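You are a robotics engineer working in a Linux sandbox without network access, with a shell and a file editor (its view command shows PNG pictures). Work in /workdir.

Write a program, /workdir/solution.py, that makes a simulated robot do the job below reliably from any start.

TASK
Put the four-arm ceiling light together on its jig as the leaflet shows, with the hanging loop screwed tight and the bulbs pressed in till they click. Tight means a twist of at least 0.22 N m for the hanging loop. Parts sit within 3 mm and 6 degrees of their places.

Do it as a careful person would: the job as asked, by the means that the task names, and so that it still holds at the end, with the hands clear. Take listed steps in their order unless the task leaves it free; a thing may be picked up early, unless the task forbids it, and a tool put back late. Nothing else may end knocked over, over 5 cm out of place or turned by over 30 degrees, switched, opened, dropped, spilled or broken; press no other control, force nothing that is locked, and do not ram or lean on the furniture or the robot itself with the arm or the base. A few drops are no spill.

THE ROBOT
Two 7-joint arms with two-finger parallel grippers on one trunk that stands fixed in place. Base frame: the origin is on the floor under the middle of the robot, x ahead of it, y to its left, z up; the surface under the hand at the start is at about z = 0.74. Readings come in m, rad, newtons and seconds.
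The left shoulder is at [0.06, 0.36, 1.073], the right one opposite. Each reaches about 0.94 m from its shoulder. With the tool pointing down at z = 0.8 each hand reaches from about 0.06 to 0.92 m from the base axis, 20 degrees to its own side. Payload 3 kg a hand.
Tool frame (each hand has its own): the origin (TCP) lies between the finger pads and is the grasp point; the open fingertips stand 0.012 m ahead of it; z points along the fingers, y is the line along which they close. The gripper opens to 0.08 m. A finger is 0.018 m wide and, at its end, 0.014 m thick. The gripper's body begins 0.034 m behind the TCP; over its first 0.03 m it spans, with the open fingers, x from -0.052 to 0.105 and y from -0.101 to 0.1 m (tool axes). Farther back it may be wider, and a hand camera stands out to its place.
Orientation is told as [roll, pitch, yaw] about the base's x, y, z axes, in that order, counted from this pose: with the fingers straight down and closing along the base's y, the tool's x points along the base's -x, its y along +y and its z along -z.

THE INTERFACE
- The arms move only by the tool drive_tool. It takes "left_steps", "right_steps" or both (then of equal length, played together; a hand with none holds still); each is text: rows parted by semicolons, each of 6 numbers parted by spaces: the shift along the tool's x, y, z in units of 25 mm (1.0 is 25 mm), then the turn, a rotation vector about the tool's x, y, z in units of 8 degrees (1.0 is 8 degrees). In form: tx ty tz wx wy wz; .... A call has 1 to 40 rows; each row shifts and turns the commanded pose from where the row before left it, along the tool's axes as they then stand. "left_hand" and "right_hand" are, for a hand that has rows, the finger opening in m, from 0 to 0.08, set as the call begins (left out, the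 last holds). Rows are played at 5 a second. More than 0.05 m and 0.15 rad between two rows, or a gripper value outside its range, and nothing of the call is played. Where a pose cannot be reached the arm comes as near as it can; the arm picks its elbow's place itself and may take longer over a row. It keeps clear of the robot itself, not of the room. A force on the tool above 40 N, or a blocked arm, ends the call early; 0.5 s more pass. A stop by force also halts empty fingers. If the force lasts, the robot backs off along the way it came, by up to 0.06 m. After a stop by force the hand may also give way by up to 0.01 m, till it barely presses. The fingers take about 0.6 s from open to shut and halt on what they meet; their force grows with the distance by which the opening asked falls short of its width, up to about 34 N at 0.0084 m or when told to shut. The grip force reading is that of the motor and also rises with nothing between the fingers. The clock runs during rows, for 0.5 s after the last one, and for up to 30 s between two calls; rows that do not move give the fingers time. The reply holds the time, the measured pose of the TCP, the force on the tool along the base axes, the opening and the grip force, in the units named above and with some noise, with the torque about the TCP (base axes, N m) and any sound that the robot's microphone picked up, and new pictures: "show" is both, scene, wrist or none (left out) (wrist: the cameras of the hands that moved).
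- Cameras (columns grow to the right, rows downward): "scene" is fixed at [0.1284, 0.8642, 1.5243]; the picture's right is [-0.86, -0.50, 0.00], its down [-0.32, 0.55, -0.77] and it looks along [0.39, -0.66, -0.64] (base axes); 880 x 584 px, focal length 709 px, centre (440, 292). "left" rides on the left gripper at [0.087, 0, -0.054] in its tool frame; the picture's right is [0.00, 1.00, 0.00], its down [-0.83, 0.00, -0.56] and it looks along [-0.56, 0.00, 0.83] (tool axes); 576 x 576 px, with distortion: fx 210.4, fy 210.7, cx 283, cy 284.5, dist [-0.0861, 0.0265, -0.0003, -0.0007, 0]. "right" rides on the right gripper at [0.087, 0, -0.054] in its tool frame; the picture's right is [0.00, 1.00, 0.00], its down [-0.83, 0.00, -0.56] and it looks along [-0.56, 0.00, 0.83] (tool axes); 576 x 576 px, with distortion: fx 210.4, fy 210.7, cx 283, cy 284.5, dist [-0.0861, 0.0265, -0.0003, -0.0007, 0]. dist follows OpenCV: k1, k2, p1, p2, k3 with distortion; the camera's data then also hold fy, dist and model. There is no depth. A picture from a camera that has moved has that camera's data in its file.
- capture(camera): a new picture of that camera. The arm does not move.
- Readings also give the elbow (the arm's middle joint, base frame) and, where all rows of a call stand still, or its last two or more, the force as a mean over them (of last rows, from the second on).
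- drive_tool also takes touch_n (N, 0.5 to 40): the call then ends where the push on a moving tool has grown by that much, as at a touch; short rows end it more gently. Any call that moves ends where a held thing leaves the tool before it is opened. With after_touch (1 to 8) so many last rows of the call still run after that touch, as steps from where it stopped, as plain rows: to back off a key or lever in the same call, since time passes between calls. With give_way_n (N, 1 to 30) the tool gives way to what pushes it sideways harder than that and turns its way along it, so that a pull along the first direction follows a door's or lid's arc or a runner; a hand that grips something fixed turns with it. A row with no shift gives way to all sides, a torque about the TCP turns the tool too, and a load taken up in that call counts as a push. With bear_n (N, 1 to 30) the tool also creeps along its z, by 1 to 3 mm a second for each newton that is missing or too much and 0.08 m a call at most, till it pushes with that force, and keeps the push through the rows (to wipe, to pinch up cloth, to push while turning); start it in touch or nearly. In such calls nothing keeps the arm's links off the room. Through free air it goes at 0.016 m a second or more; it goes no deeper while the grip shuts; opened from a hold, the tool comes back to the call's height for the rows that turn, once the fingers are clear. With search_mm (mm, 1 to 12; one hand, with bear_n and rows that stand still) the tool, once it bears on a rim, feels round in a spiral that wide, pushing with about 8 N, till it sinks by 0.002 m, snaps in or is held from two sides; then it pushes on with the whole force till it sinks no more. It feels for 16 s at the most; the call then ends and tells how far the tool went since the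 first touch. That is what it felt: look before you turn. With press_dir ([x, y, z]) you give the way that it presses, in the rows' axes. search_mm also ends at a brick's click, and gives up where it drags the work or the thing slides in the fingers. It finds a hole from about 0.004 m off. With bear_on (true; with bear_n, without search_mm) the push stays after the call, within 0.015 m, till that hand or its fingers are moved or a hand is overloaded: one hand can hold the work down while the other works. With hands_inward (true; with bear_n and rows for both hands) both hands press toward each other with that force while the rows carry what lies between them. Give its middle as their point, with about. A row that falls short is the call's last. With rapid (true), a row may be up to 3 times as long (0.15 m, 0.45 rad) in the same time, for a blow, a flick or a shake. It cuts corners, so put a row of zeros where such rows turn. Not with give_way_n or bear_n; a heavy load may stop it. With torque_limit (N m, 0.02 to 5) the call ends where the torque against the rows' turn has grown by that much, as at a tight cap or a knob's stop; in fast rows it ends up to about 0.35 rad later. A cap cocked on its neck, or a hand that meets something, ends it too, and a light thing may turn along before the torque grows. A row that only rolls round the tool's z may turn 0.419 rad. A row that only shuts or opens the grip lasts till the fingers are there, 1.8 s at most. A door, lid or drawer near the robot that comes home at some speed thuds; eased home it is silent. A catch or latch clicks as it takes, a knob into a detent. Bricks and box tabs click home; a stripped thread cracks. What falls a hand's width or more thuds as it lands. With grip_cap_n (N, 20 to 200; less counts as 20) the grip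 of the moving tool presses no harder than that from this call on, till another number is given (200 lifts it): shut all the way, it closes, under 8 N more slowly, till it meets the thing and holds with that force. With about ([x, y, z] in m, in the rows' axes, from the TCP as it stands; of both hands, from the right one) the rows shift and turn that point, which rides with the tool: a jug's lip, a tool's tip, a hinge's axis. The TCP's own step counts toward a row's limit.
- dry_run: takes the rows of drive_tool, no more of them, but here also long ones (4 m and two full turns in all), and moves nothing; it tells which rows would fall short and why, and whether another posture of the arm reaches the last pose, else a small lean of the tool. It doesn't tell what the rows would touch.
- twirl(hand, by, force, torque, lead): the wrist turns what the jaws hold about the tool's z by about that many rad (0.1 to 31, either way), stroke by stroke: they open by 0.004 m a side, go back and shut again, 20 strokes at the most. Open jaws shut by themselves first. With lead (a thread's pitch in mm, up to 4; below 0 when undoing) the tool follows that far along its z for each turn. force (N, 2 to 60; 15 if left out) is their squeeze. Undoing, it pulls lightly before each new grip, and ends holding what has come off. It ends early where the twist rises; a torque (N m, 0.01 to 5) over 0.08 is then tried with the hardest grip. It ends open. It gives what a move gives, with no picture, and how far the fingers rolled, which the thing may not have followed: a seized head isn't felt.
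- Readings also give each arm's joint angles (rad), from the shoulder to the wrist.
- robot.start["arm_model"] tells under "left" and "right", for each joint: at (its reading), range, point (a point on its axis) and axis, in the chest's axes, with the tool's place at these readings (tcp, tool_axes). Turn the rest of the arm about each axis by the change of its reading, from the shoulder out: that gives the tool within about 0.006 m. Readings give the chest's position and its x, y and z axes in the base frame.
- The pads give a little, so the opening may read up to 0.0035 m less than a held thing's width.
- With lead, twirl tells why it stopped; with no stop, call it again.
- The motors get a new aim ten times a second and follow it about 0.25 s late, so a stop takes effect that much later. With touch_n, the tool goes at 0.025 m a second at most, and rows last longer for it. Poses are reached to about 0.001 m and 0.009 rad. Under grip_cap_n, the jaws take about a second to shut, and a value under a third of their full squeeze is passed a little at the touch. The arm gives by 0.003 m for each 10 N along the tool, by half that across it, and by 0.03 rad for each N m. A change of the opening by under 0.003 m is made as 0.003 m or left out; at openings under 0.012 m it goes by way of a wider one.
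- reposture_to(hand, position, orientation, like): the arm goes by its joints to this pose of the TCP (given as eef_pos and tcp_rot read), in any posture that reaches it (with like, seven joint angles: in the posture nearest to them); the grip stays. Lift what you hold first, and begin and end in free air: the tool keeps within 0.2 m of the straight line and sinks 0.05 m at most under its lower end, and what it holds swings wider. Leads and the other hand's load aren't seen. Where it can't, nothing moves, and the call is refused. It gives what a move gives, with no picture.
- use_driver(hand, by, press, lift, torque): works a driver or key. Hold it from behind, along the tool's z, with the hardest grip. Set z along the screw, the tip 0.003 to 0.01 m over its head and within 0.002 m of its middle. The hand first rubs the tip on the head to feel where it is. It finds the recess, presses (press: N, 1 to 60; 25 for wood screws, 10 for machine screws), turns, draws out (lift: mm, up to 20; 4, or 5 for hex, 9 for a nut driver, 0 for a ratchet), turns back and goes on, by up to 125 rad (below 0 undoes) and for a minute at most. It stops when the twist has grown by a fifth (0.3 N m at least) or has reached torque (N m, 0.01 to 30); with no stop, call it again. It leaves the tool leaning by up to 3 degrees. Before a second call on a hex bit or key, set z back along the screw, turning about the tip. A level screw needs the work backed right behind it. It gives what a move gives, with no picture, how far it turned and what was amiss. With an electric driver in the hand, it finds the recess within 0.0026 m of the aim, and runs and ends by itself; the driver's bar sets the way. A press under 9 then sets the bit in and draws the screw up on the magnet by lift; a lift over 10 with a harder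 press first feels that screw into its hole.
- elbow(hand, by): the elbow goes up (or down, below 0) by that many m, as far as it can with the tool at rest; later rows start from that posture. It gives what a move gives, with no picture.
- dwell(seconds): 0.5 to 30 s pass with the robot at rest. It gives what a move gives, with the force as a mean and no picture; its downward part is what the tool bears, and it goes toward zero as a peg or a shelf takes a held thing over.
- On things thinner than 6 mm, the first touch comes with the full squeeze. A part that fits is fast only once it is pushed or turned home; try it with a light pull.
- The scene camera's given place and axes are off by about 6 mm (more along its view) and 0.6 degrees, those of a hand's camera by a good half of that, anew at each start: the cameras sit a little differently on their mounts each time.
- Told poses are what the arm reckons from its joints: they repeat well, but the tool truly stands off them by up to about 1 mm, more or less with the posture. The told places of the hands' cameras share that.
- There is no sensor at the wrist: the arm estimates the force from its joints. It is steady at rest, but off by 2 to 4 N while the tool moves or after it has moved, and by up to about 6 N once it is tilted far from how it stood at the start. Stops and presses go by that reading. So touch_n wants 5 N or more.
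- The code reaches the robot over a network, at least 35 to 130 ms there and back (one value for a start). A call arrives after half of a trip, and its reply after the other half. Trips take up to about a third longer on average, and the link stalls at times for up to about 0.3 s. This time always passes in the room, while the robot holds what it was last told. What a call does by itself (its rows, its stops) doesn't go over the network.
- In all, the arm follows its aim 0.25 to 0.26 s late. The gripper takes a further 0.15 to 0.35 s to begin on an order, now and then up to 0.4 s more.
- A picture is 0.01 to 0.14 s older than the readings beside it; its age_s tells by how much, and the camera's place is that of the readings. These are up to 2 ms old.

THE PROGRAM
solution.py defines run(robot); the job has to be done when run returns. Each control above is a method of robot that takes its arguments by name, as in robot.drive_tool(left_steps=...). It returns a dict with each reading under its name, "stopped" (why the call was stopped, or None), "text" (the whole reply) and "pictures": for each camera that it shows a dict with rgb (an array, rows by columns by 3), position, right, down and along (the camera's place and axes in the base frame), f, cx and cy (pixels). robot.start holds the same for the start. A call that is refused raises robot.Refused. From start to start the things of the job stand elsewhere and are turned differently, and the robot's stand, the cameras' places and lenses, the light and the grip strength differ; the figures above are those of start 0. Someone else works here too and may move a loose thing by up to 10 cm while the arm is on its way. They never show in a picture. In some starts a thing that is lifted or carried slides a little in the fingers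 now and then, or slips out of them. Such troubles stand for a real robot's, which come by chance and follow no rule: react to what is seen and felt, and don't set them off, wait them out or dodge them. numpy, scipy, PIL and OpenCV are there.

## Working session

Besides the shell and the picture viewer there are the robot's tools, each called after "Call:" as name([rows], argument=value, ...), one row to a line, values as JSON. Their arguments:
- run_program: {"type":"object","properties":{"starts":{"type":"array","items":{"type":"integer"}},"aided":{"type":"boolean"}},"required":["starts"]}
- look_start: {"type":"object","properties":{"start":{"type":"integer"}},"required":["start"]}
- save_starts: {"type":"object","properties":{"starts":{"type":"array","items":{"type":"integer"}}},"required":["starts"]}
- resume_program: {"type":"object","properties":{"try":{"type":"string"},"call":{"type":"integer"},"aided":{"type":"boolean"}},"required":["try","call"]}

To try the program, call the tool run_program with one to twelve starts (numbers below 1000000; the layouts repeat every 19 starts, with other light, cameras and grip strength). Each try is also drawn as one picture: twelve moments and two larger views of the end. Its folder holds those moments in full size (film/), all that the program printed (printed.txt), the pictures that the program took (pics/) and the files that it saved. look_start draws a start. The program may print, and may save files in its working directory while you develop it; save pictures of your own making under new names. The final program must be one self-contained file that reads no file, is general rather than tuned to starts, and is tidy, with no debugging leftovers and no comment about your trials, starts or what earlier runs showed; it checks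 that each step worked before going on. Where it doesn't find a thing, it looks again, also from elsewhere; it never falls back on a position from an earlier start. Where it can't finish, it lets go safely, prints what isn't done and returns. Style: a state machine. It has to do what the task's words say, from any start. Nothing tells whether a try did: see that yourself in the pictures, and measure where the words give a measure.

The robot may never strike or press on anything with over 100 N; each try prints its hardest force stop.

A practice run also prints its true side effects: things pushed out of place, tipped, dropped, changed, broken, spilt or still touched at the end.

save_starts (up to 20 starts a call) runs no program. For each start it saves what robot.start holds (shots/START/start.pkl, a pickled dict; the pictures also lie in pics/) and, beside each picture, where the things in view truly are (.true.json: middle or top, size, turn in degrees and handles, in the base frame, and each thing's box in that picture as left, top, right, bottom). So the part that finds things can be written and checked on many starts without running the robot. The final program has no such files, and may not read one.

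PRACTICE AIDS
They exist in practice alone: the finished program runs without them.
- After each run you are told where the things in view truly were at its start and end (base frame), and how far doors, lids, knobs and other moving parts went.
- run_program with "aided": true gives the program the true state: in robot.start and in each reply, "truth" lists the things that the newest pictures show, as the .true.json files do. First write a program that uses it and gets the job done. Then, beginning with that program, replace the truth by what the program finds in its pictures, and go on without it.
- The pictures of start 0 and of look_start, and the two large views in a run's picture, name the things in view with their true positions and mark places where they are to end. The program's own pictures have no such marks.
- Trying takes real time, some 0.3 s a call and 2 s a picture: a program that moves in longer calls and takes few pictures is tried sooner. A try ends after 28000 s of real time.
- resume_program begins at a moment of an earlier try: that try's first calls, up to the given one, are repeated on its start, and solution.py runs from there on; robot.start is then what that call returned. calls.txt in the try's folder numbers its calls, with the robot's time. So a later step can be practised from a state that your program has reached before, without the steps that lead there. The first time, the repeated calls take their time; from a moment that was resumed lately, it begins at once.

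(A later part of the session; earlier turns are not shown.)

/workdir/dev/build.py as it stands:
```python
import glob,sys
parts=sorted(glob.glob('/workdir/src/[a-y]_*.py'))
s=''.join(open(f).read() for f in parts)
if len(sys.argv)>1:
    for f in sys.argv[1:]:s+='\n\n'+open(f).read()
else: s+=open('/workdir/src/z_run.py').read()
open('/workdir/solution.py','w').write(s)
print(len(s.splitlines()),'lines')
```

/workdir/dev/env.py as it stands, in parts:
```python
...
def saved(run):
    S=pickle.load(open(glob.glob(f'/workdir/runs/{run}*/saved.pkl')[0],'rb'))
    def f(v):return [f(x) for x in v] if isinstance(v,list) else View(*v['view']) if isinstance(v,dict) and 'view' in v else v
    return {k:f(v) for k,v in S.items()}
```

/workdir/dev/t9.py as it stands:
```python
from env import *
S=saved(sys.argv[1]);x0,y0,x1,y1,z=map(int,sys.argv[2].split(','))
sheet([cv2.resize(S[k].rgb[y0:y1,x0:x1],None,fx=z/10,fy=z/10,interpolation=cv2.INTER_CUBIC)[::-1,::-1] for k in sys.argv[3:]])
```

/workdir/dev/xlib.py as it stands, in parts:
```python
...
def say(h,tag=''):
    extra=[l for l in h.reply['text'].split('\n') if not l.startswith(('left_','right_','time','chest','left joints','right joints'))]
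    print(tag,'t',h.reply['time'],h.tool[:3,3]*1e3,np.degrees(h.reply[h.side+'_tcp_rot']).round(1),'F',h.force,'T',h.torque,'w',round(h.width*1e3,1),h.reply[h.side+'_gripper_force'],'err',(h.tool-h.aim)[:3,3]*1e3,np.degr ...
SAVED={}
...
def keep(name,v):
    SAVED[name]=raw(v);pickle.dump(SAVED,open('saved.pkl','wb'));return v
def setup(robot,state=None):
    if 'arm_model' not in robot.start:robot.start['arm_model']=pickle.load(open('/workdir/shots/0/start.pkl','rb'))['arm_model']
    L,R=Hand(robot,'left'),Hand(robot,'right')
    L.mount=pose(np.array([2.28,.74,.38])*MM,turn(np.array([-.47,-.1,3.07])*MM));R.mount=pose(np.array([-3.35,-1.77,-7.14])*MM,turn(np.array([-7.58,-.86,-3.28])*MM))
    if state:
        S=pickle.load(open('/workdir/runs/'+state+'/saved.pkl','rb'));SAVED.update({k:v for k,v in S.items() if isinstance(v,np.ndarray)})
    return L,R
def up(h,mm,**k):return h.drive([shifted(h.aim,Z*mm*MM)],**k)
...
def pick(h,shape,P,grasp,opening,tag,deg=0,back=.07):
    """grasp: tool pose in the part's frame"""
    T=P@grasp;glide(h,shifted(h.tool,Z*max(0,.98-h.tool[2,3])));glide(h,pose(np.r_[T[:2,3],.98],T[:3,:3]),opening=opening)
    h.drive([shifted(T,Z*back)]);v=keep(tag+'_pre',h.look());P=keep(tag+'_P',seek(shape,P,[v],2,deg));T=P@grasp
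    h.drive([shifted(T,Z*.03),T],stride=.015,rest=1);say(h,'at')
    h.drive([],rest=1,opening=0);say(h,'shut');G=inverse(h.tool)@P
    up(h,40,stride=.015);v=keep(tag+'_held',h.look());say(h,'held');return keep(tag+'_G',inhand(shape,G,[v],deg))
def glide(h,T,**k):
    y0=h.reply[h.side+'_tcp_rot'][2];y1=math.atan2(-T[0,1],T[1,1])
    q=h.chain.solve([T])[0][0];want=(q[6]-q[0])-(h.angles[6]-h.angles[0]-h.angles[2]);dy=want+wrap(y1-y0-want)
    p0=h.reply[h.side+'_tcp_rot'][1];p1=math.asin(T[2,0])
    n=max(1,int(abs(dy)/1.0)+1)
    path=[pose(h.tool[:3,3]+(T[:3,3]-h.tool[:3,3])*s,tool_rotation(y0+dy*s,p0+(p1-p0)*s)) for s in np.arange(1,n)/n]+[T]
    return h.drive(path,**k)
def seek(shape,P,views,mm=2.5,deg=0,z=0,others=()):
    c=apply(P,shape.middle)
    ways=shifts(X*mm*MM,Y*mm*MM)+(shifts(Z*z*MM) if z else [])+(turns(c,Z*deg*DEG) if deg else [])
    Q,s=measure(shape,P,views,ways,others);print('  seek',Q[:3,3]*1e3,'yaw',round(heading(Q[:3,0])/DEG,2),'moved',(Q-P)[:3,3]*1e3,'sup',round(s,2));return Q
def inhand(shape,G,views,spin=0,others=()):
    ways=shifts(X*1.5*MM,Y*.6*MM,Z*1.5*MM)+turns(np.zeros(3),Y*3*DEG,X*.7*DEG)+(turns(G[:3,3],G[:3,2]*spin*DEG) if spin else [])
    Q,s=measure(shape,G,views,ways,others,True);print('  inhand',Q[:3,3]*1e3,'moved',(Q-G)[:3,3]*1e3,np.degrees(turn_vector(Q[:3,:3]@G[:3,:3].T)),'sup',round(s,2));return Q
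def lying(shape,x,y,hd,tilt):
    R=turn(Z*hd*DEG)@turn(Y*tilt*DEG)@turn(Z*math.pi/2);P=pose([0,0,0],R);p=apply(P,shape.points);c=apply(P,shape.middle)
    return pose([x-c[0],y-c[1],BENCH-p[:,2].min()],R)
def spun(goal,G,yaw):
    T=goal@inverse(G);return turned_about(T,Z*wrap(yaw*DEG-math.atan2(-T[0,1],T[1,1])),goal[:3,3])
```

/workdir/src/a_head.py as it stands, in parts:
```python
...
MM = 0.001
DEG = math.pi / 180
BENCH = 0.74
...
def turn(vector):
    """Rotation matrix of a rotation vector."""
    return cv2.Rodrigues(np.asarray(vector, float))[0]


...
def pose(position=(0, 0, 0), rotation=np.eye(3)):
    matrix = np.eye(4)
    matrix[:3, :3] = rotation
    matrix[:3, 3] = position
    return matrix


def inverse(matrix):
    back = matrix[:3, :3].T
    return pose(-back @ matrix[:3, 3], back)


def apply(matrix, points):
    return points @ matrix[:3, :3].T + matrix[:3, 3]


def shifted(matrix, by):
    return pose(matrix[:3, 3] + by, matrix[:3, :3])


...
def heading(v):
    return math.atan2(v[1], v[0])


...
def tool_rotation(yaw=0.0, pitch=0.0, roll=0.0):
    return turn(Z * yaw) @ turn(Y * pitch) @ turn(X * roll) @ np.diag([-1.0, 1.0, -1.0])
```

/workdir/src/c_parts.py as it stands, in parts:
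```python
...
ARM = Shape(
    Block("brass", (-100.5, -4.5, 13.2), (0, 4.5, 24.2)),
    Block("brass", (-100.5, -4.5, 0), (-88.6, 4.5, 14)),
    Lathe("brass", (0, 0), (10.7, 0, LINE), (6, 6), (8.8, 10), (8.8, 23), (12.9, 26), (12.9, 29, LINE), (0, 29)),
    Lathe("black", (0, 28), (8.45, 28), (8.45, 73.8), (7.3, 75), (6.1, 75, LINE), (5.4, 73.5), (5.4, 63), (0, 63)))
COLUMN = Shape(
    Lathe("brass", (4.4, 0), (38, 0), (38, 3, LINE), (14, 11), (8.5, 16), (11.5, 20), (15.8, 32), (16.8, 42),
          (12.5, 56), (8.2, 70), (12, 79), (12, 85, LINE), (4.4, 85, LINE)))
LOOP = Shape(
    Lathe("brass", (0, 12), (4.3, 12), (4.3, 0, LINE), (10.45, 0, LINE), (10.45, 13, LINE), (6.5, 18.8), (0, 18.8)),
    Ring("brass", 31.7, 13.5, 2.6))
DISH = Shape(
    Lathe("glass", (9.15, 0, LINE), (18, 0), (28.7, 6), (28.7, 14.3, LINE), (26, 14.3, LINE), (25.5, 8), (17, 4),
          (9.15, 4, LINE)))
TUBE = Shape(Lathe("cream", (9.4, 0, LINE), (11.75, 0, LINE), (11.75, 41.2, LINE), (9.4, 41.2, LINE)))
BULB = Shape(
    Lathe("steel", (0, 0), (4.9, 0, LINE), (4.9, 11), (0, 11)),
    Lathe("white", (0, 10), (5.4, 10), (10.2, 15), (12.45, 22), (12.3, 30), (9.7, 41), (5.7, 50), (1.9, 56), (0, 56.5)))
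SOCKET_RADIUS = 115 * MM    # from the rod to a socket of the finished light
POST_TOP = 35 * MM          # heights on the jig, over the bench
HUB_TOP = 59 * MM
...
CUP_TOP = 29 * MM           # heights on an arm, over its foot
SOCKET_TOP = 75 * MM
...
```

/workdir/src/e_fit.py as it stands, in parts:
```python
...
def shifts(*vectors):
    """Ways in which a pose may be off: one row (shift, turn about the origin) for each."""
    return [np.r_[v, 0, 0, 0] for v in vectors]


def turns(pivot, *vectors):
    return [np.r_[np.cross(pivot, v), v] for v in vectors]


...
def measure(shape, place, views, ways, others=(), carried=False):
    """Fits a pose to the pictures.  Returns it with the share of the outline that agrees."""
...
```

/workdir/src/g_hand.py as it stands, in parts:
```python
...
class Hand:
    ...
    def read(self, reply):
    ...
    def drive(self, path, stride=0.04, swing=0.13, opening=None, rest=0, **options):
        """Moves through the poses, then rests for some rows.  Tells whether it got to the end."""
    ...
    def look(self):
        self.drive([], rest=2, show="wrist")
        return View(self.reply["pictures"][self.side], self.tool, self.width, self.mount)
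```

View /workdir/dev/a.png

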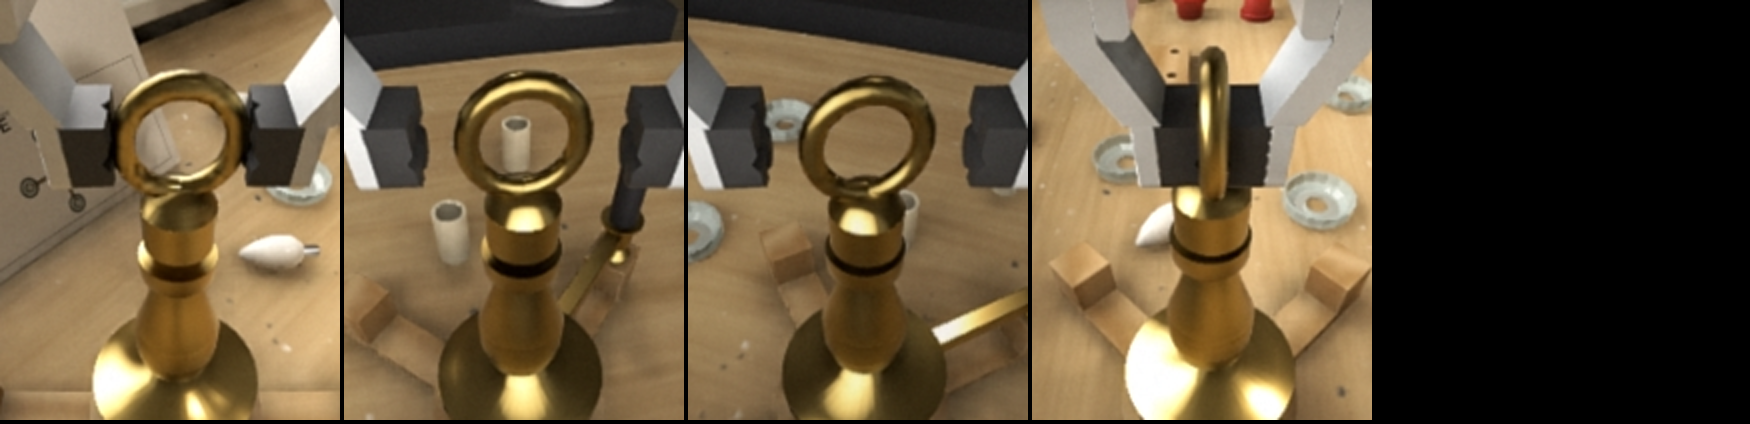

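```bash
cd /workdir; cat > dev/x6.py <<'E'
def spin(h,by,down=0,**k):
    n=max(1,math.ceil(abs(by)/1.6));return h.drive([h.aim@pose(Z*down*s,turn(Z*by*s)) for s in np.arange(1,n+1)/n],**k)
def run(robot):
    L,R=setup(robot,'013_start0');L.drive([],rest=1,opening=.046);up(L,14);spin(L,-math.pi/2,swing=.4)
    for k in range(12):
        L.drive([],rest=1,opening=0);w=L.width;t0=L.torque[2]
        if k==0:keep('s',L.look())
        ok=spin(L,math.pi,.000625,swing=.15,torque_limit=.15);print(k,round(w*1e3,1),round(L.width*1e3,1),t0,L.torque[2],L.force,round(L.tool[2,3]*1e3,1),L.angles[6],L.stopped)
        if not ok:break
        L.drive([],rest=1,opening=.046);spin(L,-math.pi,swing=.4)
    L.drive([],rest=3);say(L,'stop');keep('t0',L.look())
    for k in range(14):
        spin(L,.04,swing=.02,rest=2);print(round(math.degrees(L.reply['left_tcp_rot'][2]),1),L.torque[2],round(L.width*1e3,1),L.reply['left_gripper_force'],[l for l in L.reply['text'].split('\n') if 'sound' in l or 'hear' in l])
        if abs(L.torque[2])>.55:break
    keep('t1',L.look());L.drive([],rest=3,opening=.046);say(L,'open');keep('t2',L.look());up(L,50)
E
python dev/build.py dev/xlib.py dev/x6.py
```

```text
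790 lines
```

Call:
resume_program(try="013_start0", call=136, aided=true)

```text
start 0: the program ran to its end; ended at 264 s after 26 calls; force stops 0; side effects: none; picture: runs/015_start0/film.png
truly, at the start (base frame, m): light arm middle [0.47, 0.332, 0.777], turned -15.0 degrees; glass dish middle [0.458, -0.032, 0.747], turned 61.0 degrees; candle tube middle [0.472, 0.18, 0.76], turned -149.0 degrees; light arm middle [0.613, 0.561, 0.777], turned -141.0 degrees; glass dish middle [0.56, -0.206, 0.747], turned -89.0 degrees; candle tube middle [0.575, -0.275, 0.76], turned -53.0 degrees; light arm middle [0.789, 0.341, 0.777], turned -109.0 degrees; glass dish middle [0.615, -0.04, 0.747], turned 99.0 degrees; candle tube middle [0.565, 0.112, 0.76], turned 23.0 degrees; light arm middle [0.586, 0.22, 0.777], turned 39.0 degrees; glass dish middle [0.773, -0.092, 0.747], turned -81.0 degrees; candle tube middle [0.553, -0.374, 0.76], turned 140.0 degrees; brass column middle [0.695, 0.382, 0.783], turned 11.0 degrees; candle bulb middle [0.731, -0.009, 0.752], turned 118.0 degrees; candle bulb middle [0.718, -0.186, 0.752], turned 100.0 degrees; candle bulb middle [0.883, -0.138, 0.752], turned -10.0 degrees
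truly, at the end (base frame, m): light arm middle [0.481, 0.389, 0.749], turned -10.0 degrees; glass dish middle [0.458, -0.032, 0.747], turned 61.0 degrees; candle tube middle [0.472, 0.18, 0.76], turned -149.0 degrees; light arm middle [0.613, 0.561, 0.777], turned -141.0 degrees; glass dish middle [0.56, -0.206, 0.747], turned -89.0 degrees; candle tube middle [0.575, -0.275, 0.76], turned -53.0 degrees; light arm middle [0.789, 0.341, 0.777], turned -109.0 degrees; glass dish middle [0.615, -0.04, 0.747], turned 99.0 degrees; candle tube middle [0.565, 0.112, 0.76], turned 23.0 degrees; light arm middle [0.65, 0.181, 0.812], turned 135.0 degrees; glass dish middle [0.773, -0.092, 0.747], turned -81.0 degrees; candle tube middle [0.553, -0.374, 0.76], turned 140.0 degrees; brass column middle [0.7, 0.13, 0.841], turned 11.0 degrees; candle bulb middle [0.731, -0.009, 0.752], turned 118.0 degrees; candle bulb middle [0.718, -0.186, 0.752], turned 100.0 degrees; candle bulb middle [0.883, -0.138, 0.752], turned -10.0 degrees
0 5.1 5.1 -0.02 0.05 [-0.6  0.1  2. ] 939.3 -0.246 stopped in row 9 (left hand): the torque grew by the amount asked; the commanded pose is now the measured one
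stop t 238.9 [700.6 129.9 939.2] [ -0.4   0.3 -21.5] F [-0.59  0.03  1.93] T [0.06 0.19 0.05] w 5.1 34.3 err [ 0.   0.  -0.1] [0. 0. 0.] ['stops so far: 1, the hardest at 40 N']
-23.7 0.09 5.1 33.7 []
-26.1 0.05 5.1 34.2 []
-28.2 0.06 5.1 33.7 []
-30.4 0.07 5.1 34.1 []
-32.7 0.08 5.1 33.9 []
-35.2 0.1 5.1 33.9 []
-37.3 0.1 5.1 34.1 []
-39.6 0.08 5.1 34.0 []
-41.9 0.06 5.1 33.5 []
-44.2 0.04 5.1 33.9 []
-46.4 0.03 5.1 33.9 []
-48.7 0.03 5.1 34.2 []
-51.3 0.01 5.1 34.3 []
-53.3 0.03 5.1 33.9 []
open t 262.1 [700.4 129.5 939.2] [ -0.4   0.1 -53.3] F [0.43 1.01 0.84] T [0.   0.16 0.01] w 46.6 0.1 err [-0.2 -0.4 -0.1] [ 0.12 -0.02  0.29] ['stops so far: 1, the hardest at 40 N']
```

```bash
cd /workdir; tail -1 runs/015_start0/calls.txt; cd dev; python t9.py 015 200,230,370,440,20 s t0 t1 t2
```

```text
162 264.2 s drive_tool
```

View /workdir/dev/a.png

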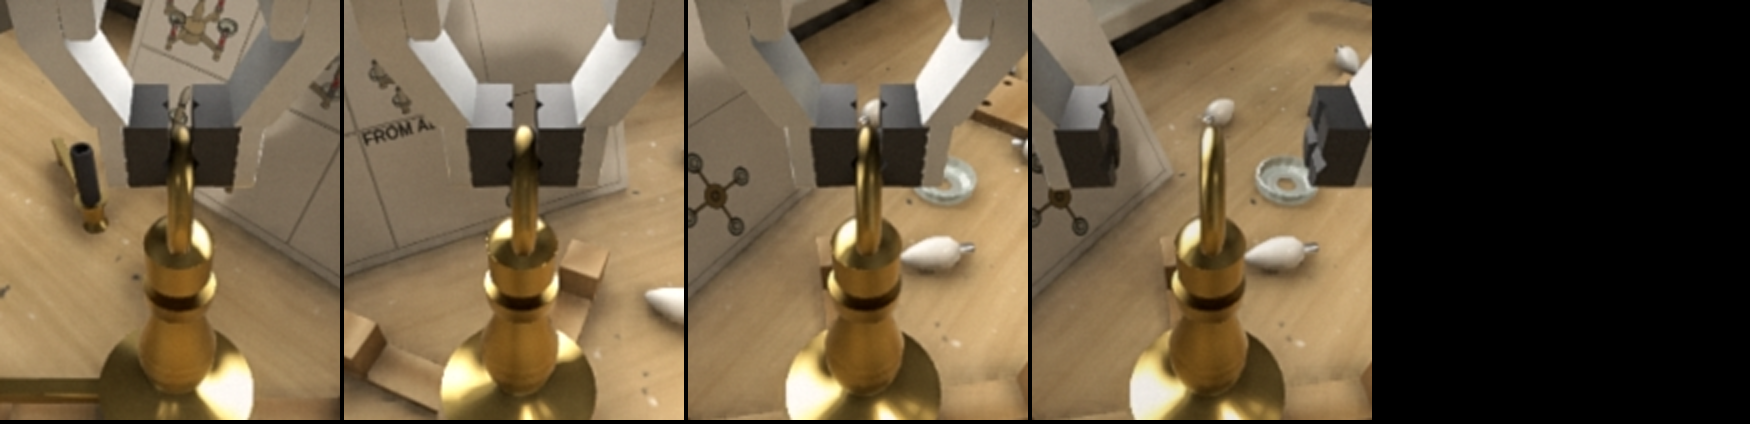

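```bash
cd /workdir; cat > dev/x6.py <<'E'
def spin(h,by,down=0,**k):
    n=max(1,math.ceil(abs(by)/1.6));return h.drive([h.aim@pose(Z*down*s,turn(Z*by*s)) for s in np.arange(1,n+1)/n],**k)
def run(robot):
    L,R=setup(robot,'013_start0');L.drive([],rest=1,opening=.046);up(L,15);spin(L,-math.pi/2,swing=.4)
    for k in range(12):
        L.drive([],rest=1,opening=0);w=L.width;t0=L.torque[2];end=L.aim@pose(Z*.000625,turn(Z*math.pi));q0=L.angles[6]
        for j in range(4):
            left=math.pi-abs(L.angles[6]-q0)
            ok=spin(L,left,.000625*left/math.pi,swing=.2,torque_limit=.28);print(k,round(w*1e3,1),round(L.width*1e3,1),t0,L.torque[2],L.force,round(L.tool[2,3]*1e3,1),L.angles[6],(L.stopped or '')[:18])
            if ok or abs(L.torque[2])>.17:break
        if not ok:break
        L.drive([end],rest=1,opening=.046);spin(L,-math.pi,swing=.4)
    L.drive([],rest=3);say(L,'stop');keep('t0',L.look())
    for k in range(14):
        spin(L,.04,swing=.02,rest=2);print(round(math.degrees(L.reply['left_tcp_rot'][2]),1),L.torque[2],round(L.width*1e3,1),L.reply['left_gripper_force'],[l for l in L.reply['text'].split('\n') if 'sound' in l or 'hear' in l],end='; ')
        if abs(L.torque[2])>.6:break
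    keep('t1',L.look());L.drive([],rest=3,opening=.046);say(L,'open');keep('t2',L.look());up(L,50)
E
python dev/build.py dev/xlib.py dev/x6.py
```

```text
792 lines
```

Call:
resume_program(try="013_start0", call=136, aided=true)

```text
start 0: the program ran to its end; ended at 380 s after 71 calls; force stops 0; side effects: none; picture: runs/016_start0/film.png
truly, at the start (base frame, m): light arm middle [0.47, 0.332, 0.777], turned -15.0 degrees; glass dish middle [0.458, -0.032, 0.747], turned 61.0 degrees; candle tube middle [0.472, 0.18, 0.76], turned -149.0 degrees; light arm middle [0.613, 0.561, 0.777], turned -141.0 degrees; glass dish middle [0.56, -0.206, 0.747], turned -89.0 degrees; candle tube middle [0.575, -0.275, 0.76], turned -53.0 degrees; light arm middle [0.789, 0.341, 0.777], turned -109.0 degrees; glass dish middle [0.615, -0.04, 0.747], turned 99.0 degrees; candle tube middle [0.565, 0.112, 0.76], turned 23.0 degrees; light arm middle [0.586, 0.22, 0.777], turned 39.0 degrees; glass dish middle [0.773, -0.092, 0.747], turned -81.0 degrees; candle tube middle [0.553, -0.374, 0.76], turned 140.0 degrees; brass column middle [0.695, 0.382, 0.783], turned 11.0 degrees; candle bulb middle [0.731, -0.009, 0.752], turned 118.0 degrees; candle bulb middle [0.718, -0.186, 0.752], turned 100.0 degrees; candle bulb middle [0.883, -0.138, 0.752], turned -10.0 degrees
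truly, at the end (base frame, m): light arm middle [0.481, 0.389, 0.749], turned -10.0 degrees; glass dish middle [0.458, -0.032, 0.747], turned 61.0 degrees; candle tube middle [0.472, 0.18, 0.76], turned -149.0 degrees; light arm middle [0.613, 0.561, 0.777], turned -141.0 degrees; glass dish middle [0.56, -0.206, 0.747], turned -89.0 degrees; candle tube middle [0.575, -0.275, 0.76], turned -53.0 degrees; light arm middle [0.789, 0.341, 0.777], turned -109.0 degrees; glass dish middle [0.615, -0.04, 0.747], turned 99.0 degrees; candle tube middle [0.565, 0.112, 0.76], turned 23.0 degrees; light arm middle [0.65, 0.181, 0.813], turned 135.0 degrees; glass dish middle [0.773, -0.092, 0.747], turned -81.0 degrees; candle tube middle [0.553, -0.374, 0.76], turned 140.0 degrees; brass column middle [0.7, 0.131, 0.841], turned 11.0 degrees; candle bulb middle [0.731, -0.009, 0.752], turned 118.0 degrees; candle bulb middle [0.718, -0.186, 0.752], turned 100.0 degrees; candle bulb middle [0.883, -0.138, 0.752], turned -10.0 degrees
0 5.1 5.1 0.0 0.1 [-3.2 -1.5  1.4] 940.1 -2.098 
1 5.1 5.1 0.05 -0.07 [-1.2 -1.5  1.2] 940.1 -2.101 
2 5.1 5.1 -0.09 0.06 [-3.5  1.6  0.8] 940.0 -2.086 
3 5.1 5.1 0.06 0.01 [-2.1 -2.4  2.1] 940.3 -2.1 
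4 5.1 5.1 0.02 0.02 [-2.2  0.  -0.2] 939.7 -2.094 
5 5.1 5.1 0.01 0.01 [-4.4 -1.1  0.8] 940.2 -2.107 
6 5.1 5.1 -0.13 -0.16 [-4.1 -1.6  0.8] 939.6 -2.086 
7 5.1 4.8 -0.07 0.06 [-3.7 -1.9  0.4] 939.8 -2.098 
8 4.8 4.8 0.04 0.0 [-3.5 -1.4  0.6] 939.8 -2.098 
9 4.8 4.8 -0.08 -0.07 [-4.3 -1.2 -0.5] 939.6 -2.091 
10 4.8 4.8 -0.1 0.0 [-3.4 -1.6  1.8] 939.6 -2.084 
11 4.8 4.8 0.01 -0.15 [-4.5 -2.3 -0.4] 939.5 -2.1 
stop t 355.3 [700.2 130.2 940.2] [-0.3  0.2 45.1] F [-0.63 -0.02  0.94] T [-0.07 -0.01  0.05] w 45.9 0.2 err [0.2  0.05 7.4 ] [ 0.08 -0.08 -0.1 ] ['stops so far: 1, the hardest at 40 N']
42.8 0.06 45.9 0.0 []; 40.4 0.01 45.9 0.1 []; 38.0 0.0 45.9 0.1 []; 35.8 0.07 45.9 0.0 []; 33.4 0.02 45.9 0.0 []; 31.2 0.04 45.9 0.0 []; 29.0 0.04 45.9 0.1 []; 26.7 0.03 45.9 0.0 []; 24.4 0.11 45.9 0.1 []; 22.1 0.04 45.9 0.0 []; 19.8 0.05 45.9 0.0 []; 17.5 0.02 45.9 0.0 []; 15.2 0.03 45.9 0.1 []; 12.9 0.0 45.9 0.0 []; open t 378.1 [700.1 130.  939.9] [-0.1  0.3 12.9] F [-0.63 -0.72 -0.19] T [0.15 0.14 0.  ] w 45.9 0.1 err [ 0.1  -0.15  7.1 ] [ 0.23  0.25 -0.22] ['stops so far: 1, the hardest at 40 N']
```

```bash
cd /workdir; tail -1 runs/016_start0/calls.txt; cd dev; python t9.py 016 200,230,370,440,20 t0 t1 t2
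```

```text
207 380.1 s drive_tool
```

View /workdir/dev/a.png

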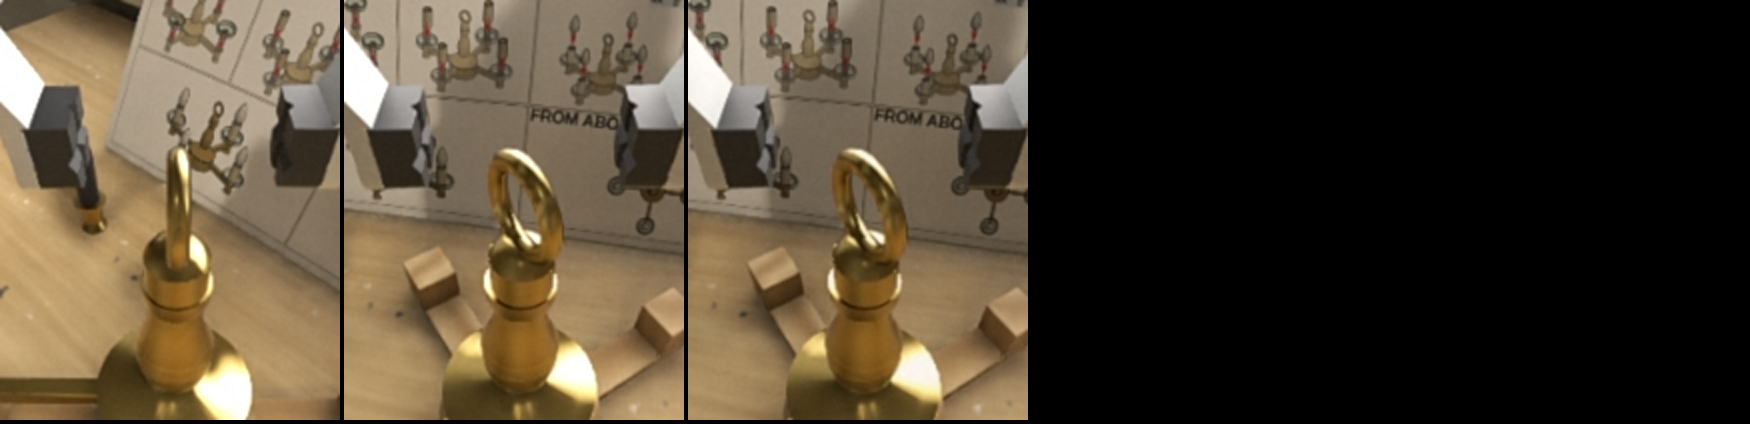

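```bash
cd /workdir; cat > dev/t11.py <<'E'
from env import *
J=saved('012')['J']
for run,k,yaw in(('013','l_back',45),('013','l_top',45),('014','t0',77),('014','t1',109),('016','t1',135)):
    v=saved(run)[k];P=pose(J[:3,3]+Z*.148,turn(Z*yaw*DEG));C=shifted(J,Z*HUB_TOP)
    C,s1=measure(COLUMN,C,[v],shifts(X*.7*MM,Y*.7*MM,Z*.5*MM),[(LOOP,P)]);P[:2,3]=C[:2,3]
    Q,s=measure(LOOP,P,[v],shifts(Z*3*MM,X*.2*MM,Y*.2*MM)+turns(P[:3,3],Z*8*DEG));print(run,k,'gap',(Q[2,3]-C[2,3])*1e3-85,s,s1,heading(Q[:3,0])/DEG)
E
cd dev; python t11.py; cd ..; cat > dev/x6.py <<'E'
def spin(h,by,down=0,**k):
    n=max(1,math.ceil(abs(by)/1.6));return h.drive([h.aim@pose(Z*down*s,turn(Z*by*s)) for s in np.arange(1,n+1)/n],**k)
def run(robot):
    L,R=setup(robot,'013_start0')
    def z():return round(R.tool[2,3]*1e3,1)
    for name,kw in(('plain',lambda k:{}),('grip',lambda k:dict(opening=.03+.03*(k%2))),('tq',lambda k:dict(torque_limit=2)),('touch',lambda k:dict(touch_n=20))):
        o=[z()]
        for k in range(7):up(R,-.5,**kw(k));o.append(z())
        print(name,*o)
    o=[z()]
    for k in range(4):spin(R,.5*(-1)**k,.0008,swing=.03);o.append(z())
    print('roll',*o)
    L.drive([pose([.7001,.130,.935],tool_rotation(45*DEG))],stride=.01)
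    for k in range(12):
        L.drive([],rest=1,opening=0);w=L.width;t0=L.torque[2];end=L.aim@pose(rotation=turn(Z*math.pi));q0=L.angles[6]
        for j in range(4):
            left=math.pi-abs(L.angles[6]-q0)
            ok=spin(L,left,0,swing=.2,torque_limit=.28);print(k,round(w*1e3,1),round(L.width*1e3,1),t0,L.torque[2],L.force,round(L.tool[2,3]*1e3,1),L.angles[6],(L.stopped or '')[:18])
            if ok or abs(L.torque[2])>.17:break
        if not ok:break
        L.drive([end],rest=1,opening=.046);spin(L,-math.pi,swing=.4)
    L.drive([],rest=3);say(L,'stop');keep('t0',L.look())
    for k in range(14):
        spin(L,.04,swing=.02,rest=2);print(round(math.degrees(L.reply['left_tcp_rot'][2]),1),L.torque[2],round(L.width*1e3,1),L.reply['left_gripper_force'],*[l for l in L.reply['text'].split('\n') if 'sound' in l or 'hear' in l],end='; ')
        if abs(L.torque[2])>.7:break
    keep('t1',L.look());L.drive([],rest=3,opening=.046);say(L,'open');keep('t2',L.look());up(L,50)
E
python dev/build.py dev/xlib.py dev/x6.py
```

```text
013 l_back gap 6.426896788351144 0.6499552615976318 0.665192059384626 49.64491666101654
013 l_top gap 6.711586524690475 0.7075867522296807 0.6960766937305882 51.6233571902676
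014 t0 gap 4.110045408029919 0.721863319807629 0.6769338704923801 87.10186178280802
014 t1 gap 2.5133797233791313 0.7346249725447116 0.6603242784964083 121.1092056221807
016 t1 gap -0.021961833666466646 0.3703737616963737 0.6389483757641474 140.94346557751913
801 lines
```

Call:
resume_program(try="016_start0", call=207, aided=true)

```text
start 0: the program ran to its end; ended at 449 s after 51 calls; force stops 0; side effects: none; picture: runs/017_start0/film.png
truly, at the start (base frame, m): light arm middle [0.47, 0.332, 0.777], turned -15.0 degrees; glass dish middle [0.458, -0.032, 0.747], turned 61.0 degrees; candle tube middle [0.472, 0.18, 0.76], turned -149.0 degrees; light arm middle [0.613, 0.561, 0.777], turned -141.0 degrees; glass dish middle [0.56, -0.206, 0.747], turned -89.0 degrees; candle tube middle [0.575, -0.275, 0.76], turned -53.0 degrees; light arm middle [0.789, 0.341, 0.777], turned -109.0 degrees; glass dish middle [0.615, -0.04, 0.747], turned 99.0 degrees; candle tube middle [0.565, 0.112, 0.76], turned 23.0 degrees; light arm middle [0.586, 0.22, 0.777], turned 39.0 degrees; glass dish middle [0.773, -0.092, 0.747], turned -81.0 degrees; candle tube middle [0.553, -0.374, 0.76], turned 140.0 degrees; brass column middle [0.695, 0.382, 0.783], turned 11.0 degrees; candle bulb middle [0.731, -0.009, 0.752], turned 118.0 degrees; candle bulb middle [0.718, -0.186, 0.752], turned 100.0 degrees; candle bulb middle [0.883, -0.138, 0.752], turned -10.0 degrees
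truly, at the end (base frame, m): light arm middle [0.481, 0.389, 0.749], turned -10.0 degrees; glass dish middle [0.458, -0.032, 0.747], turned 61.0 degrees; candle tube middle [0.472, 0.18, 0.76], turned -149.0 degrees; light arm middle [0.613, 0.561, 0.777], turned -141.0 degrees; glass dish middle [0.56, -0.206, 0.747], turned -89.0 degrees; candle tube middle [0.575, -0.275, 0.76], turned -53.0 degrees; light arm middle [0.789, 0.341, 0.777], turned -109.0 degrees; glass dish middle [0.615, -0.04, 0.747], turned 99.0 degrees; candle tube middle [0.565, 0.112, 0.76], turned 23.0 degrees; light arm middle [0.65, 0.181, 0.812], turned 135.0 degrees; glass dish middle [0.773, -0.092, 0.747], turned -81.0 degrees; candle tube middle [0.553, -0.374, 0.76], turned 140.0 degrees; brass column middle [0.7, 0.131, 0.841], turned 11.0 degrees; candle bulb middle [0.731, -0.009, 0.752], turned 118.0 degrees; candle bulb middle [0.718, -0.186, 0.752], turned 100.0 degrees; candle bulb middle [0.883, -0.138, 0.752], turned -10.0 degrees
plain 1020.1 1020.3 1019.3 1018.4 1018.6 1017.4 1017.4 1016.5
grip 1016.5 1016.5 1015.5 1015.5 1014.6 1014.7 1013.5 1013.6
tq 1013.6 1012.6 1012.7 1011.7 1011.8 1010.7 1010.7 1009.7
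touch 1009.7 1009.8 1008.8 1008.9 1007.7 1007.7 1006.7 1006.8
roll 1006.8 1006.4 1006.2 1006.2 1006.1
0 5.1 5.1 0.15 -0.03 [-0.8  1.7 -0.8] 934.9 -1.201 stopped in row 12 
0 5.1 5.4 0.15 -0.11 [-1.4  0.5  0.2] 934.9 -1.276 stopped in row 2 (
0 5.1 5.4 0.15 -0.14 [-2.  -0.9 -0.2] 934.8 -1.356 stopped in row 2 (
0 5.1 5.4 0.15 -0.24 [-0.3  0.7 -0.5] 934.8 -1.44 stopped in row 2 (
stop t 433.4 [700.1 129.9 934.8] [ -0.1   0.1 -96.7] F [-0.08  0.56 -0.44] T [-0.02  0.19 -0.2 ] w 5.4 33.3 err [0.  0.1 0. ] [ 0.   -0.    0.11] ['stops so far: 1, the hardest at 40 N']
-98.1 0.08 5.1 33.7; -99.9 0.3 5.4 34.1; -102.1 0.52 5.8 34.2; -104.4 0.57 5.8 33.9; -106.7 0.66 5.8 34.4; -108.8 0.69 6.1 34.6; -111.0 0.71 6.1 33.8; open t 446.9 [700.  129.9 934.6] [   0.1    0.1 -112. ] F [-0.81  2.09 -1.31] T [-0.17  0.11  0.09] w 46.2 0.0 err [-0.1  0.1 -0.2] [-0.12 -0.23  0.86] ['stops so far: 1, the hardest at 40 N']
```

```bash
cd /workdir
python - <<'E'
s=open('dev/xlib.py').read()
s=s.replace("h.drive([shifted(T,Z*.03),T],stride=.015,rest=1);say(h,'at')","h.drive([shifted(T,Z*.008)],stride=.015);h.drive([T],stride=.003,rest=1)")
s=s.replace(";say(h,'shut')","").replace("if not l.startswith(('left_'","if not l.startswith(('stops so','left_'").replace("say(h,'held');","say(h,'held');assert h.width>.004;").replace("up(h,40,stride=.015)","up(h,40,stride=.015);print(h.stopped)")
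open('dev/xlib.py','w').write(s)
E
cat > dev/x7.py <<'E'
def put(h,shape,G,A,height,entry,yaw,tag,off,others=()):
    up(h,100);T=spun(shifted(A,Z*height),G,yaw);glide(h,shifted(T,Z*(entry+.03)));h.drive([shifted(T,Z*(entry+.006))])
    v=keep(tag+'_al',h.look());A=keep(tag+'_A',seek(ARM,A,[v],1,0,0,[(shape,v.tool@G)]+list(others)));G=keep(tag+'_G1',inhand(shape,G,[v]))
    T=shifted(spun(shifted(A,Z*height),G,yaw),X*off*MM);h.drive([shifted(T,Z*(entry+.004))],rest=1)
    ok=h.drive([shifted(T,-Z*.004)],stride=.003,rest=2,touch_n=6);say(h,f'down {(h.tool-T)[:3,3]*1e3}');return T
def run(robot):
    L,R=setup(robot,'012_start0');A=SAVED['J']@pose(Y*SOCKET_RADIUS+Z*POST_TOP,turn(Z*90*DEG))
    G=pick(L,DISH,pose([.458,-.032,BENCH]),pose(Z*.017,tool_rotation(0)),.08,'d')
    T=put(L,DISH,G,A,CUP_TOP,.046,-45,'d',1.0);L.drive([],rest=1,opening=.075);up(L,70);D=seek(DISH,shifted(A,Z*CUP_TOP),[keep('d_done',L.look())],1,0,1.5,[(ARM,A)])
    G=pick(L,TUBE,pose([.565,.112,BENCH]),pose(Z*.033,tool_rotation(-45*DEG)),.042,'t')
    T=put(L,TUBE,G,A,CUP_TOP+.004,.042,-45,'t',1.5,[(DISH,D)]);L.drive([],rest=1,opening=.04);up(L,50);U=seek(TUBE,shifted(A,Z*.033),[keep('t_done',L.look())],1,0,1.5,[(ARM,A)])
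    P=lying(BULB,.731,-.009,43,94)
    G=pick(L,BULB,P,inverse(P)@pose(apply(P,Z*.026)+Z*.002,tool_rotation(43*DEG)),.04,'r',8)
    P=lying(BULB,.50,-.08,100,94);T=pose(np.r_[.5,-.08,.7555],tool_rotation(100*DEG));up(L,60);glide(L,shifted(T,Z*.06));L.drive([shifted(T,Z*.006)],stride=.015);L.drive([T],stride=.003,rest=1);P=L.tool@G;L.drive([],rest=1,opening=.04);up(L,50)
    P=pose(np.r_[P[:2,3],lying(BULB,0,0,0,94)[2,3]],P[:3,:3])
    G=pick(L,BULB,P,inverse(P)@pose(apply(P,Z*.025)+Z*.004,tool_rotation(100*DEG,45*DEG)),.04,'b',8)
    up(L,100);T=spun(shifted(A,Z*SOCKET_TOP),G,-60);glide(L,shifted(T,Z*.05));L.drive([shifted(T,Z*.005)]);keep('b_al',L.look());keep('A',A);keep('U',U);keep('D',D)
E
python dev/build.py dev/xlib.py dev/x7.py; tail -1 runs/017_start0/calls.txt
```

```text
792 lines
258 449.0 s drive_tool
```

Call:
resume_program(try="016_start0", call=207, aided=true)

```text
start 0: the program crashed; ended at 462 s after 61 calls; force stops 0; side effects: none; picture: runs/018_start0/film.png
truly, at the start (base frame, m): light arm middle [0.47, 0.332, 0.777], turned -15.0 degrees; glass dish middle [0.458, -0.032, 0.747], turned 61.0 degrees; candle tube middle [0.472, 0.18, 0.76], turned -149.0 degrees; light arm middle [0.613, 0.561, 0.777], turned -141.0 degrees; glass dish middle [0.56, -0.206, 0.747], turned -89.0 degrees; candle tube middle [0.575, -0.275, 0.76], turned -53.0 degrees; light arm middle [0.789, 0.341, 0.777], turned -109.0 degrees; glass dish middle [0.615, -0.04, 0.747], turned 99.0 degrees; candle tube middle [0.565, 0.112, 0.76], turned 23.0 degrees; light arm middle [0.586, 0.22, 0.777], turned 39.0 degrees; glass dish middle [0.773, -0.092, 0.747], turned -81.0 degrees; candle tube middle [0.553, -0.374, 0.76], turned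 140.0 degrees; brass column middle [0.695, 0.382, 0.783], turned 11.0 degrees; candle bulb middle [0.731, -0.009, 0.752], turned 118.0 degrees; candle bulb middle [0.718, -0.186, 0.752], turned 100.0 degrees; candle bulb middle [0.883, -0.138, 0.752], turned -10.0 degrees
truly, at the end (base frame, m): light arm middle [0.481, 0.389, 0.749], turned -10.0 degrees; glass dish middle [0.62, 0.211, 0.811], turned 17.0 degrees; candle tube middle [0.472, 0.18, 0.76], turned -149.0 degrees; light arm middle [0.613, 0.561, 0.777], turned -141.0 degrees; glass dish middle [0.56, -0.206, 0.747], turned -89.0 degrees; candle tube middle [0.575, -0.275, 0.76], turned -53.0 degrees; light arm middle [0.789, 0.341, 0.777], turned -109.0 degrees; glass dish middle [0.615, -0.04, 0.747], turned 99.0 degrees; candle tube middle [0.62, 0.212, 0.829], turned 17.0 degrees; light arm middle [0.65, 0.181, 0.813], turned 134.0 degrees; glass dish middle [0.773, -0.092, 0.747], turned -81.0 degrees; candle tube middle [0.553, -0.374, 0.76], turned 140.0 degrees; brass column middle [0.7, 0.13, 0.841], turned 11.0 degrees; candle bulb middle [0.718, -0.001, 0.752], turned 93.0 degrees; candle bulb middle [0.718, -0.186, 0.752], turned 100.0 degrees; candle bulb middle [0.883, -0.138, 0.752], turned -10.0 degrees
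17 -0.  ] 
  inhand [ 0.6   0.1  16.65] moved [-0.22 -0.39  0.16] [ 0.3  -0.06  0.  ] sup 0.66
  seek [619.69 211.27 774.54] yaw 134.97 moved [ 0.17 -0.04  0.  ] sup 0.64
  inhand [ 0.25  0.51 16.83] moved [-0.34  0.4   0.18] [ 0.03 -0.09 -0.  ] sup 0.68
down [0.84 0.21 0.22] t 403.4 [621.3 210.9 820.6] [  0.2  -0.4 -45.1] F [-1.9 -0.6  0.7] T [-0.01 -0.08  0.14] w 57.1 33.7 err [0. 0. 0.] [0. 0. 0.] ['stopped in row 18 (left hand): TOUCH']
  seek [621.02 211.76 804.06] yaw 134.97 moved [1.5  0.46 0.51] sup 0.71
  seek [565.78 111.9  740.  ] yaw 0.0 moved [ 0.78 -0.1   0.  ] sup 0.72
None
held t 418.7 [565.8 111.2 812.6] [ -0.1   0.3 -45. ] F [-0.05 -0.97 -1.28] T [ 0.08  0.15 -0.01] w 22.8 34.3 err [ 0.02 -0.7  -0.4 ] [ 0.12  0.28 -0.03] 
  inhand [-0.09 -0.06 37.54] moved [-0.63  0.92  1.35] [-0.13  1.65 -0.  ] sup 0.66
  seek [620.5  211.85 774.54] yaw 134.97 moved [0.98 0.55 0.  ] sup 0.89
  inhand [ 1.71  0.13 35.11] moved [ 1.8   0.19 -2.43] [-0.21 -1.66 -0.01] sup 0.84
down [-0.42 -0.39 42.56] t 425.3 [622.5 209.7 885.2] [  0.8   0.3 -45. ] F [-1.5 -0.6  1.3] T [0.14 0.01 0.1 ] w 22.4 33.7 err [0. 0. 0.] [0. 0. 0.] ['stopped in row 3 (left hand): TOUCH']
  seek [620.54 212.14 808.03] yaw 134.97 moved [1.03 0.83 0.49] sup 0.79
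  seek [712.4  -27.2  754.21] yaw 133.08 moved [1.92 0.94 0.  ] sup 0.68
None
held t 443.7 [732.1  -9.1 793.7] [ 0.3  0.  43. ] F [0.47 0.84 0.4 ] T [-0.02  0.21 -0.06] w 22.8 33.5 err [ 0.76  0.38 -0.69] [ 0.21  0.2  -0.05] 
  inhand [27.04 -0.16 -1.32] moved [ 0.51 -0.31 -1.11] [-2.18  0.93  0.17] sup 0.57
  seek [694.14  -9.39 754.21] yaw 108.33 moved [0.69 0.46 0.  ] sup 0.68
None
held t 461.5 [716.4 -26.4 862.3] [-0.9  3.7 16.2] F [-0.5  -0.87 -1.11] T [ 0.1   0.09 -0.12] w 0.0 26.4 err [ -1.35 -24.91  66.34] [ 37.82 -24.47 -79.82] 
Traceback (most recent call last):
  File "solution.py", line 791, in run
    G=pick(L,BULB,P,inverse(P)@pose(apply(P,Z*.025)+Z*.004,tool_rotation(100*DEG,45*DEG)),.04,'b',8)
  File "solution.py", line 754, in pick
    up(h,40,stride=.015);print(h.stopped);v=keep(tag+'_held',h.look());say(h,'held');assert h.width>.004;return keep(tag+'_G',inhand(shape,G,[v],deg))
                                                                                            ^^^^^^^^^^^^
AssertionError
```

```bash
cd /workdir; cut -c1-250 runs/018_start0/printed.txt | head -12; tail -1 runs/018_start0/calls.txt; cd dev; python t9.py 018 170,190,400,440,15 d_al d_done t_al t_done b_al
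```

```text
  seek [457.83 -31.73 740.  ] yaw 0.0 moved [-0.17  0.27  0.  ] sup 0.71
None
held t 392.7 [458.6 -32.  796.6] [-0.1 -0.2  0. ] F [ 0.77 -0.87 -0.07] T [ 0.19  0.17 -0.14] w 57.1 33.9 err [ 0.77 -0.27 -0.4 ] [-0.11 -0.17 -0.  ] 
  inhand [ 0.6   0.1  16.65] moved [-0.22 -0.39  0.16] [ 0.3  -0.06  0.  ] sup 0.66
  seek [619.69 211.27 774.54] yaw 134.97 moved [ 0.17 -0.04  0.  ] sup 0.64
  inhand [ 0.25  0.51 16.83] moved [-0.34  0.4   0.18] [ 0.03 -0.09 -0.  ] sup 0.68
down [0.84 0.21 0.22] t 403.4 [621.3 210.9 820.6] [  0.2  -0.4 -45.1] F [-1.9 -0.6  0.7] T [-0.01 -0.08  0.14] w 57.1 33.7 err [0. 0. 0.] [0. 0. 0.] ['stopped in row 18 (left hand): TOUCH']
  seek [621.02 211.76 804.06] yaw 134.97 moved [1.5  0.46 0.51] sup 0.71
  seek [565.78 111.9  740.  ] yaw 0.0 moved [ 0.78 -0.1   0.  ] sup 0.72
None
held t 418.7 [565.8 111.2 812.6] [ -0.1   0.3 -45. ] F [-0.05 -0.97 -1.28] T [ 0.08  0.15 -0.01] w 22.8 34.3 err [ 0.02 -0.7  -0.4 ] [ 0.12  0.28 -0.03] 
  inhand [-0.09 -0.06 37.54] moved [-0.63  0.92  1.35] [-0.13  1.65 -0.  ] sup 0.66
268 461.5 s drive_toolTraceback (most recent call last):
  File "/workdir/dev/t9.py", line 3, in <module>
    sheet([cv2.resize(S[k].rgb[y0:y1,x0:x1],None,fx=z/10,fy=z/10,interpolation=cv2.INTER_CUBIC)[::-1,::-1] for k in sys.argv[3:]])
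                      ~^^^
KeyError: 'b_al'
```

View /workdir/dev/a.png

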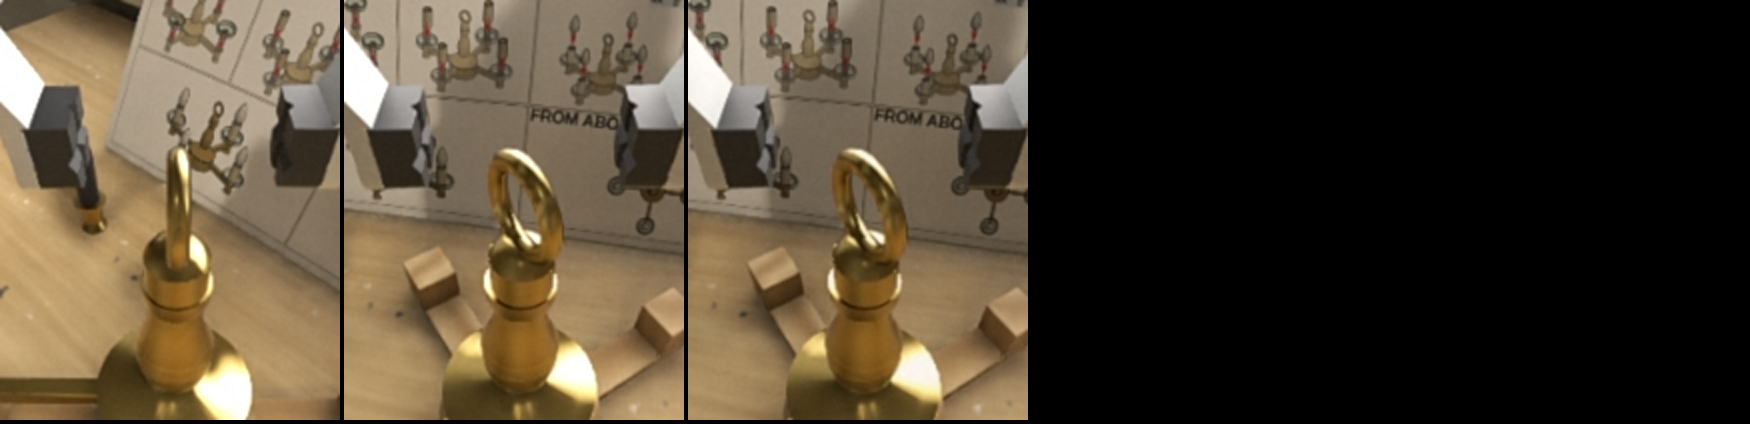

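```bash
cd /workdir; sed -n '240,270p' runs/018_start0/calls.txt | sed 's/drive_tool//' | tr '\n' ';'; cd dev; python t9.py 018 170,190,400,440,12 d_al d_done t_al t_done r_held b_pre; python - <<'E'
from PIL import Image
a=Image.open('a.png').crop((0,0,1750,305));f=Image.open('../runs/018_start0/film.png').crop((0,400,1280,600))
im=Image.new('RGB',(1750,505));im.paste(a,(0,0));im.paste(f,(0,305));im.save('a.png')
E
```

```text
240 425.3 s ;241 426.5 s ;242 427.4 s ;243 428.5 s ;244 429.5 s ;245 433.2 s ;246 436.2 s ;247 437.2 s ;248 438.9 s ;249 440.3 s ;250 441.5 s ;251 442.7 s ;252 443.7 s ;253 444.7 s ;254 445.9 s ;255 446.9 s ;256 448.3 s ;257 449.5 s ;258 450.5 s ;259 451.5 s ;260 452.5 s ;261 454.1 s ;262 454.9 s ;263 455.9 s ;264 456.7 s ;265 458.1 s ;266 459.5 s ;267 460.5 s ;268 461.5 s ;
```

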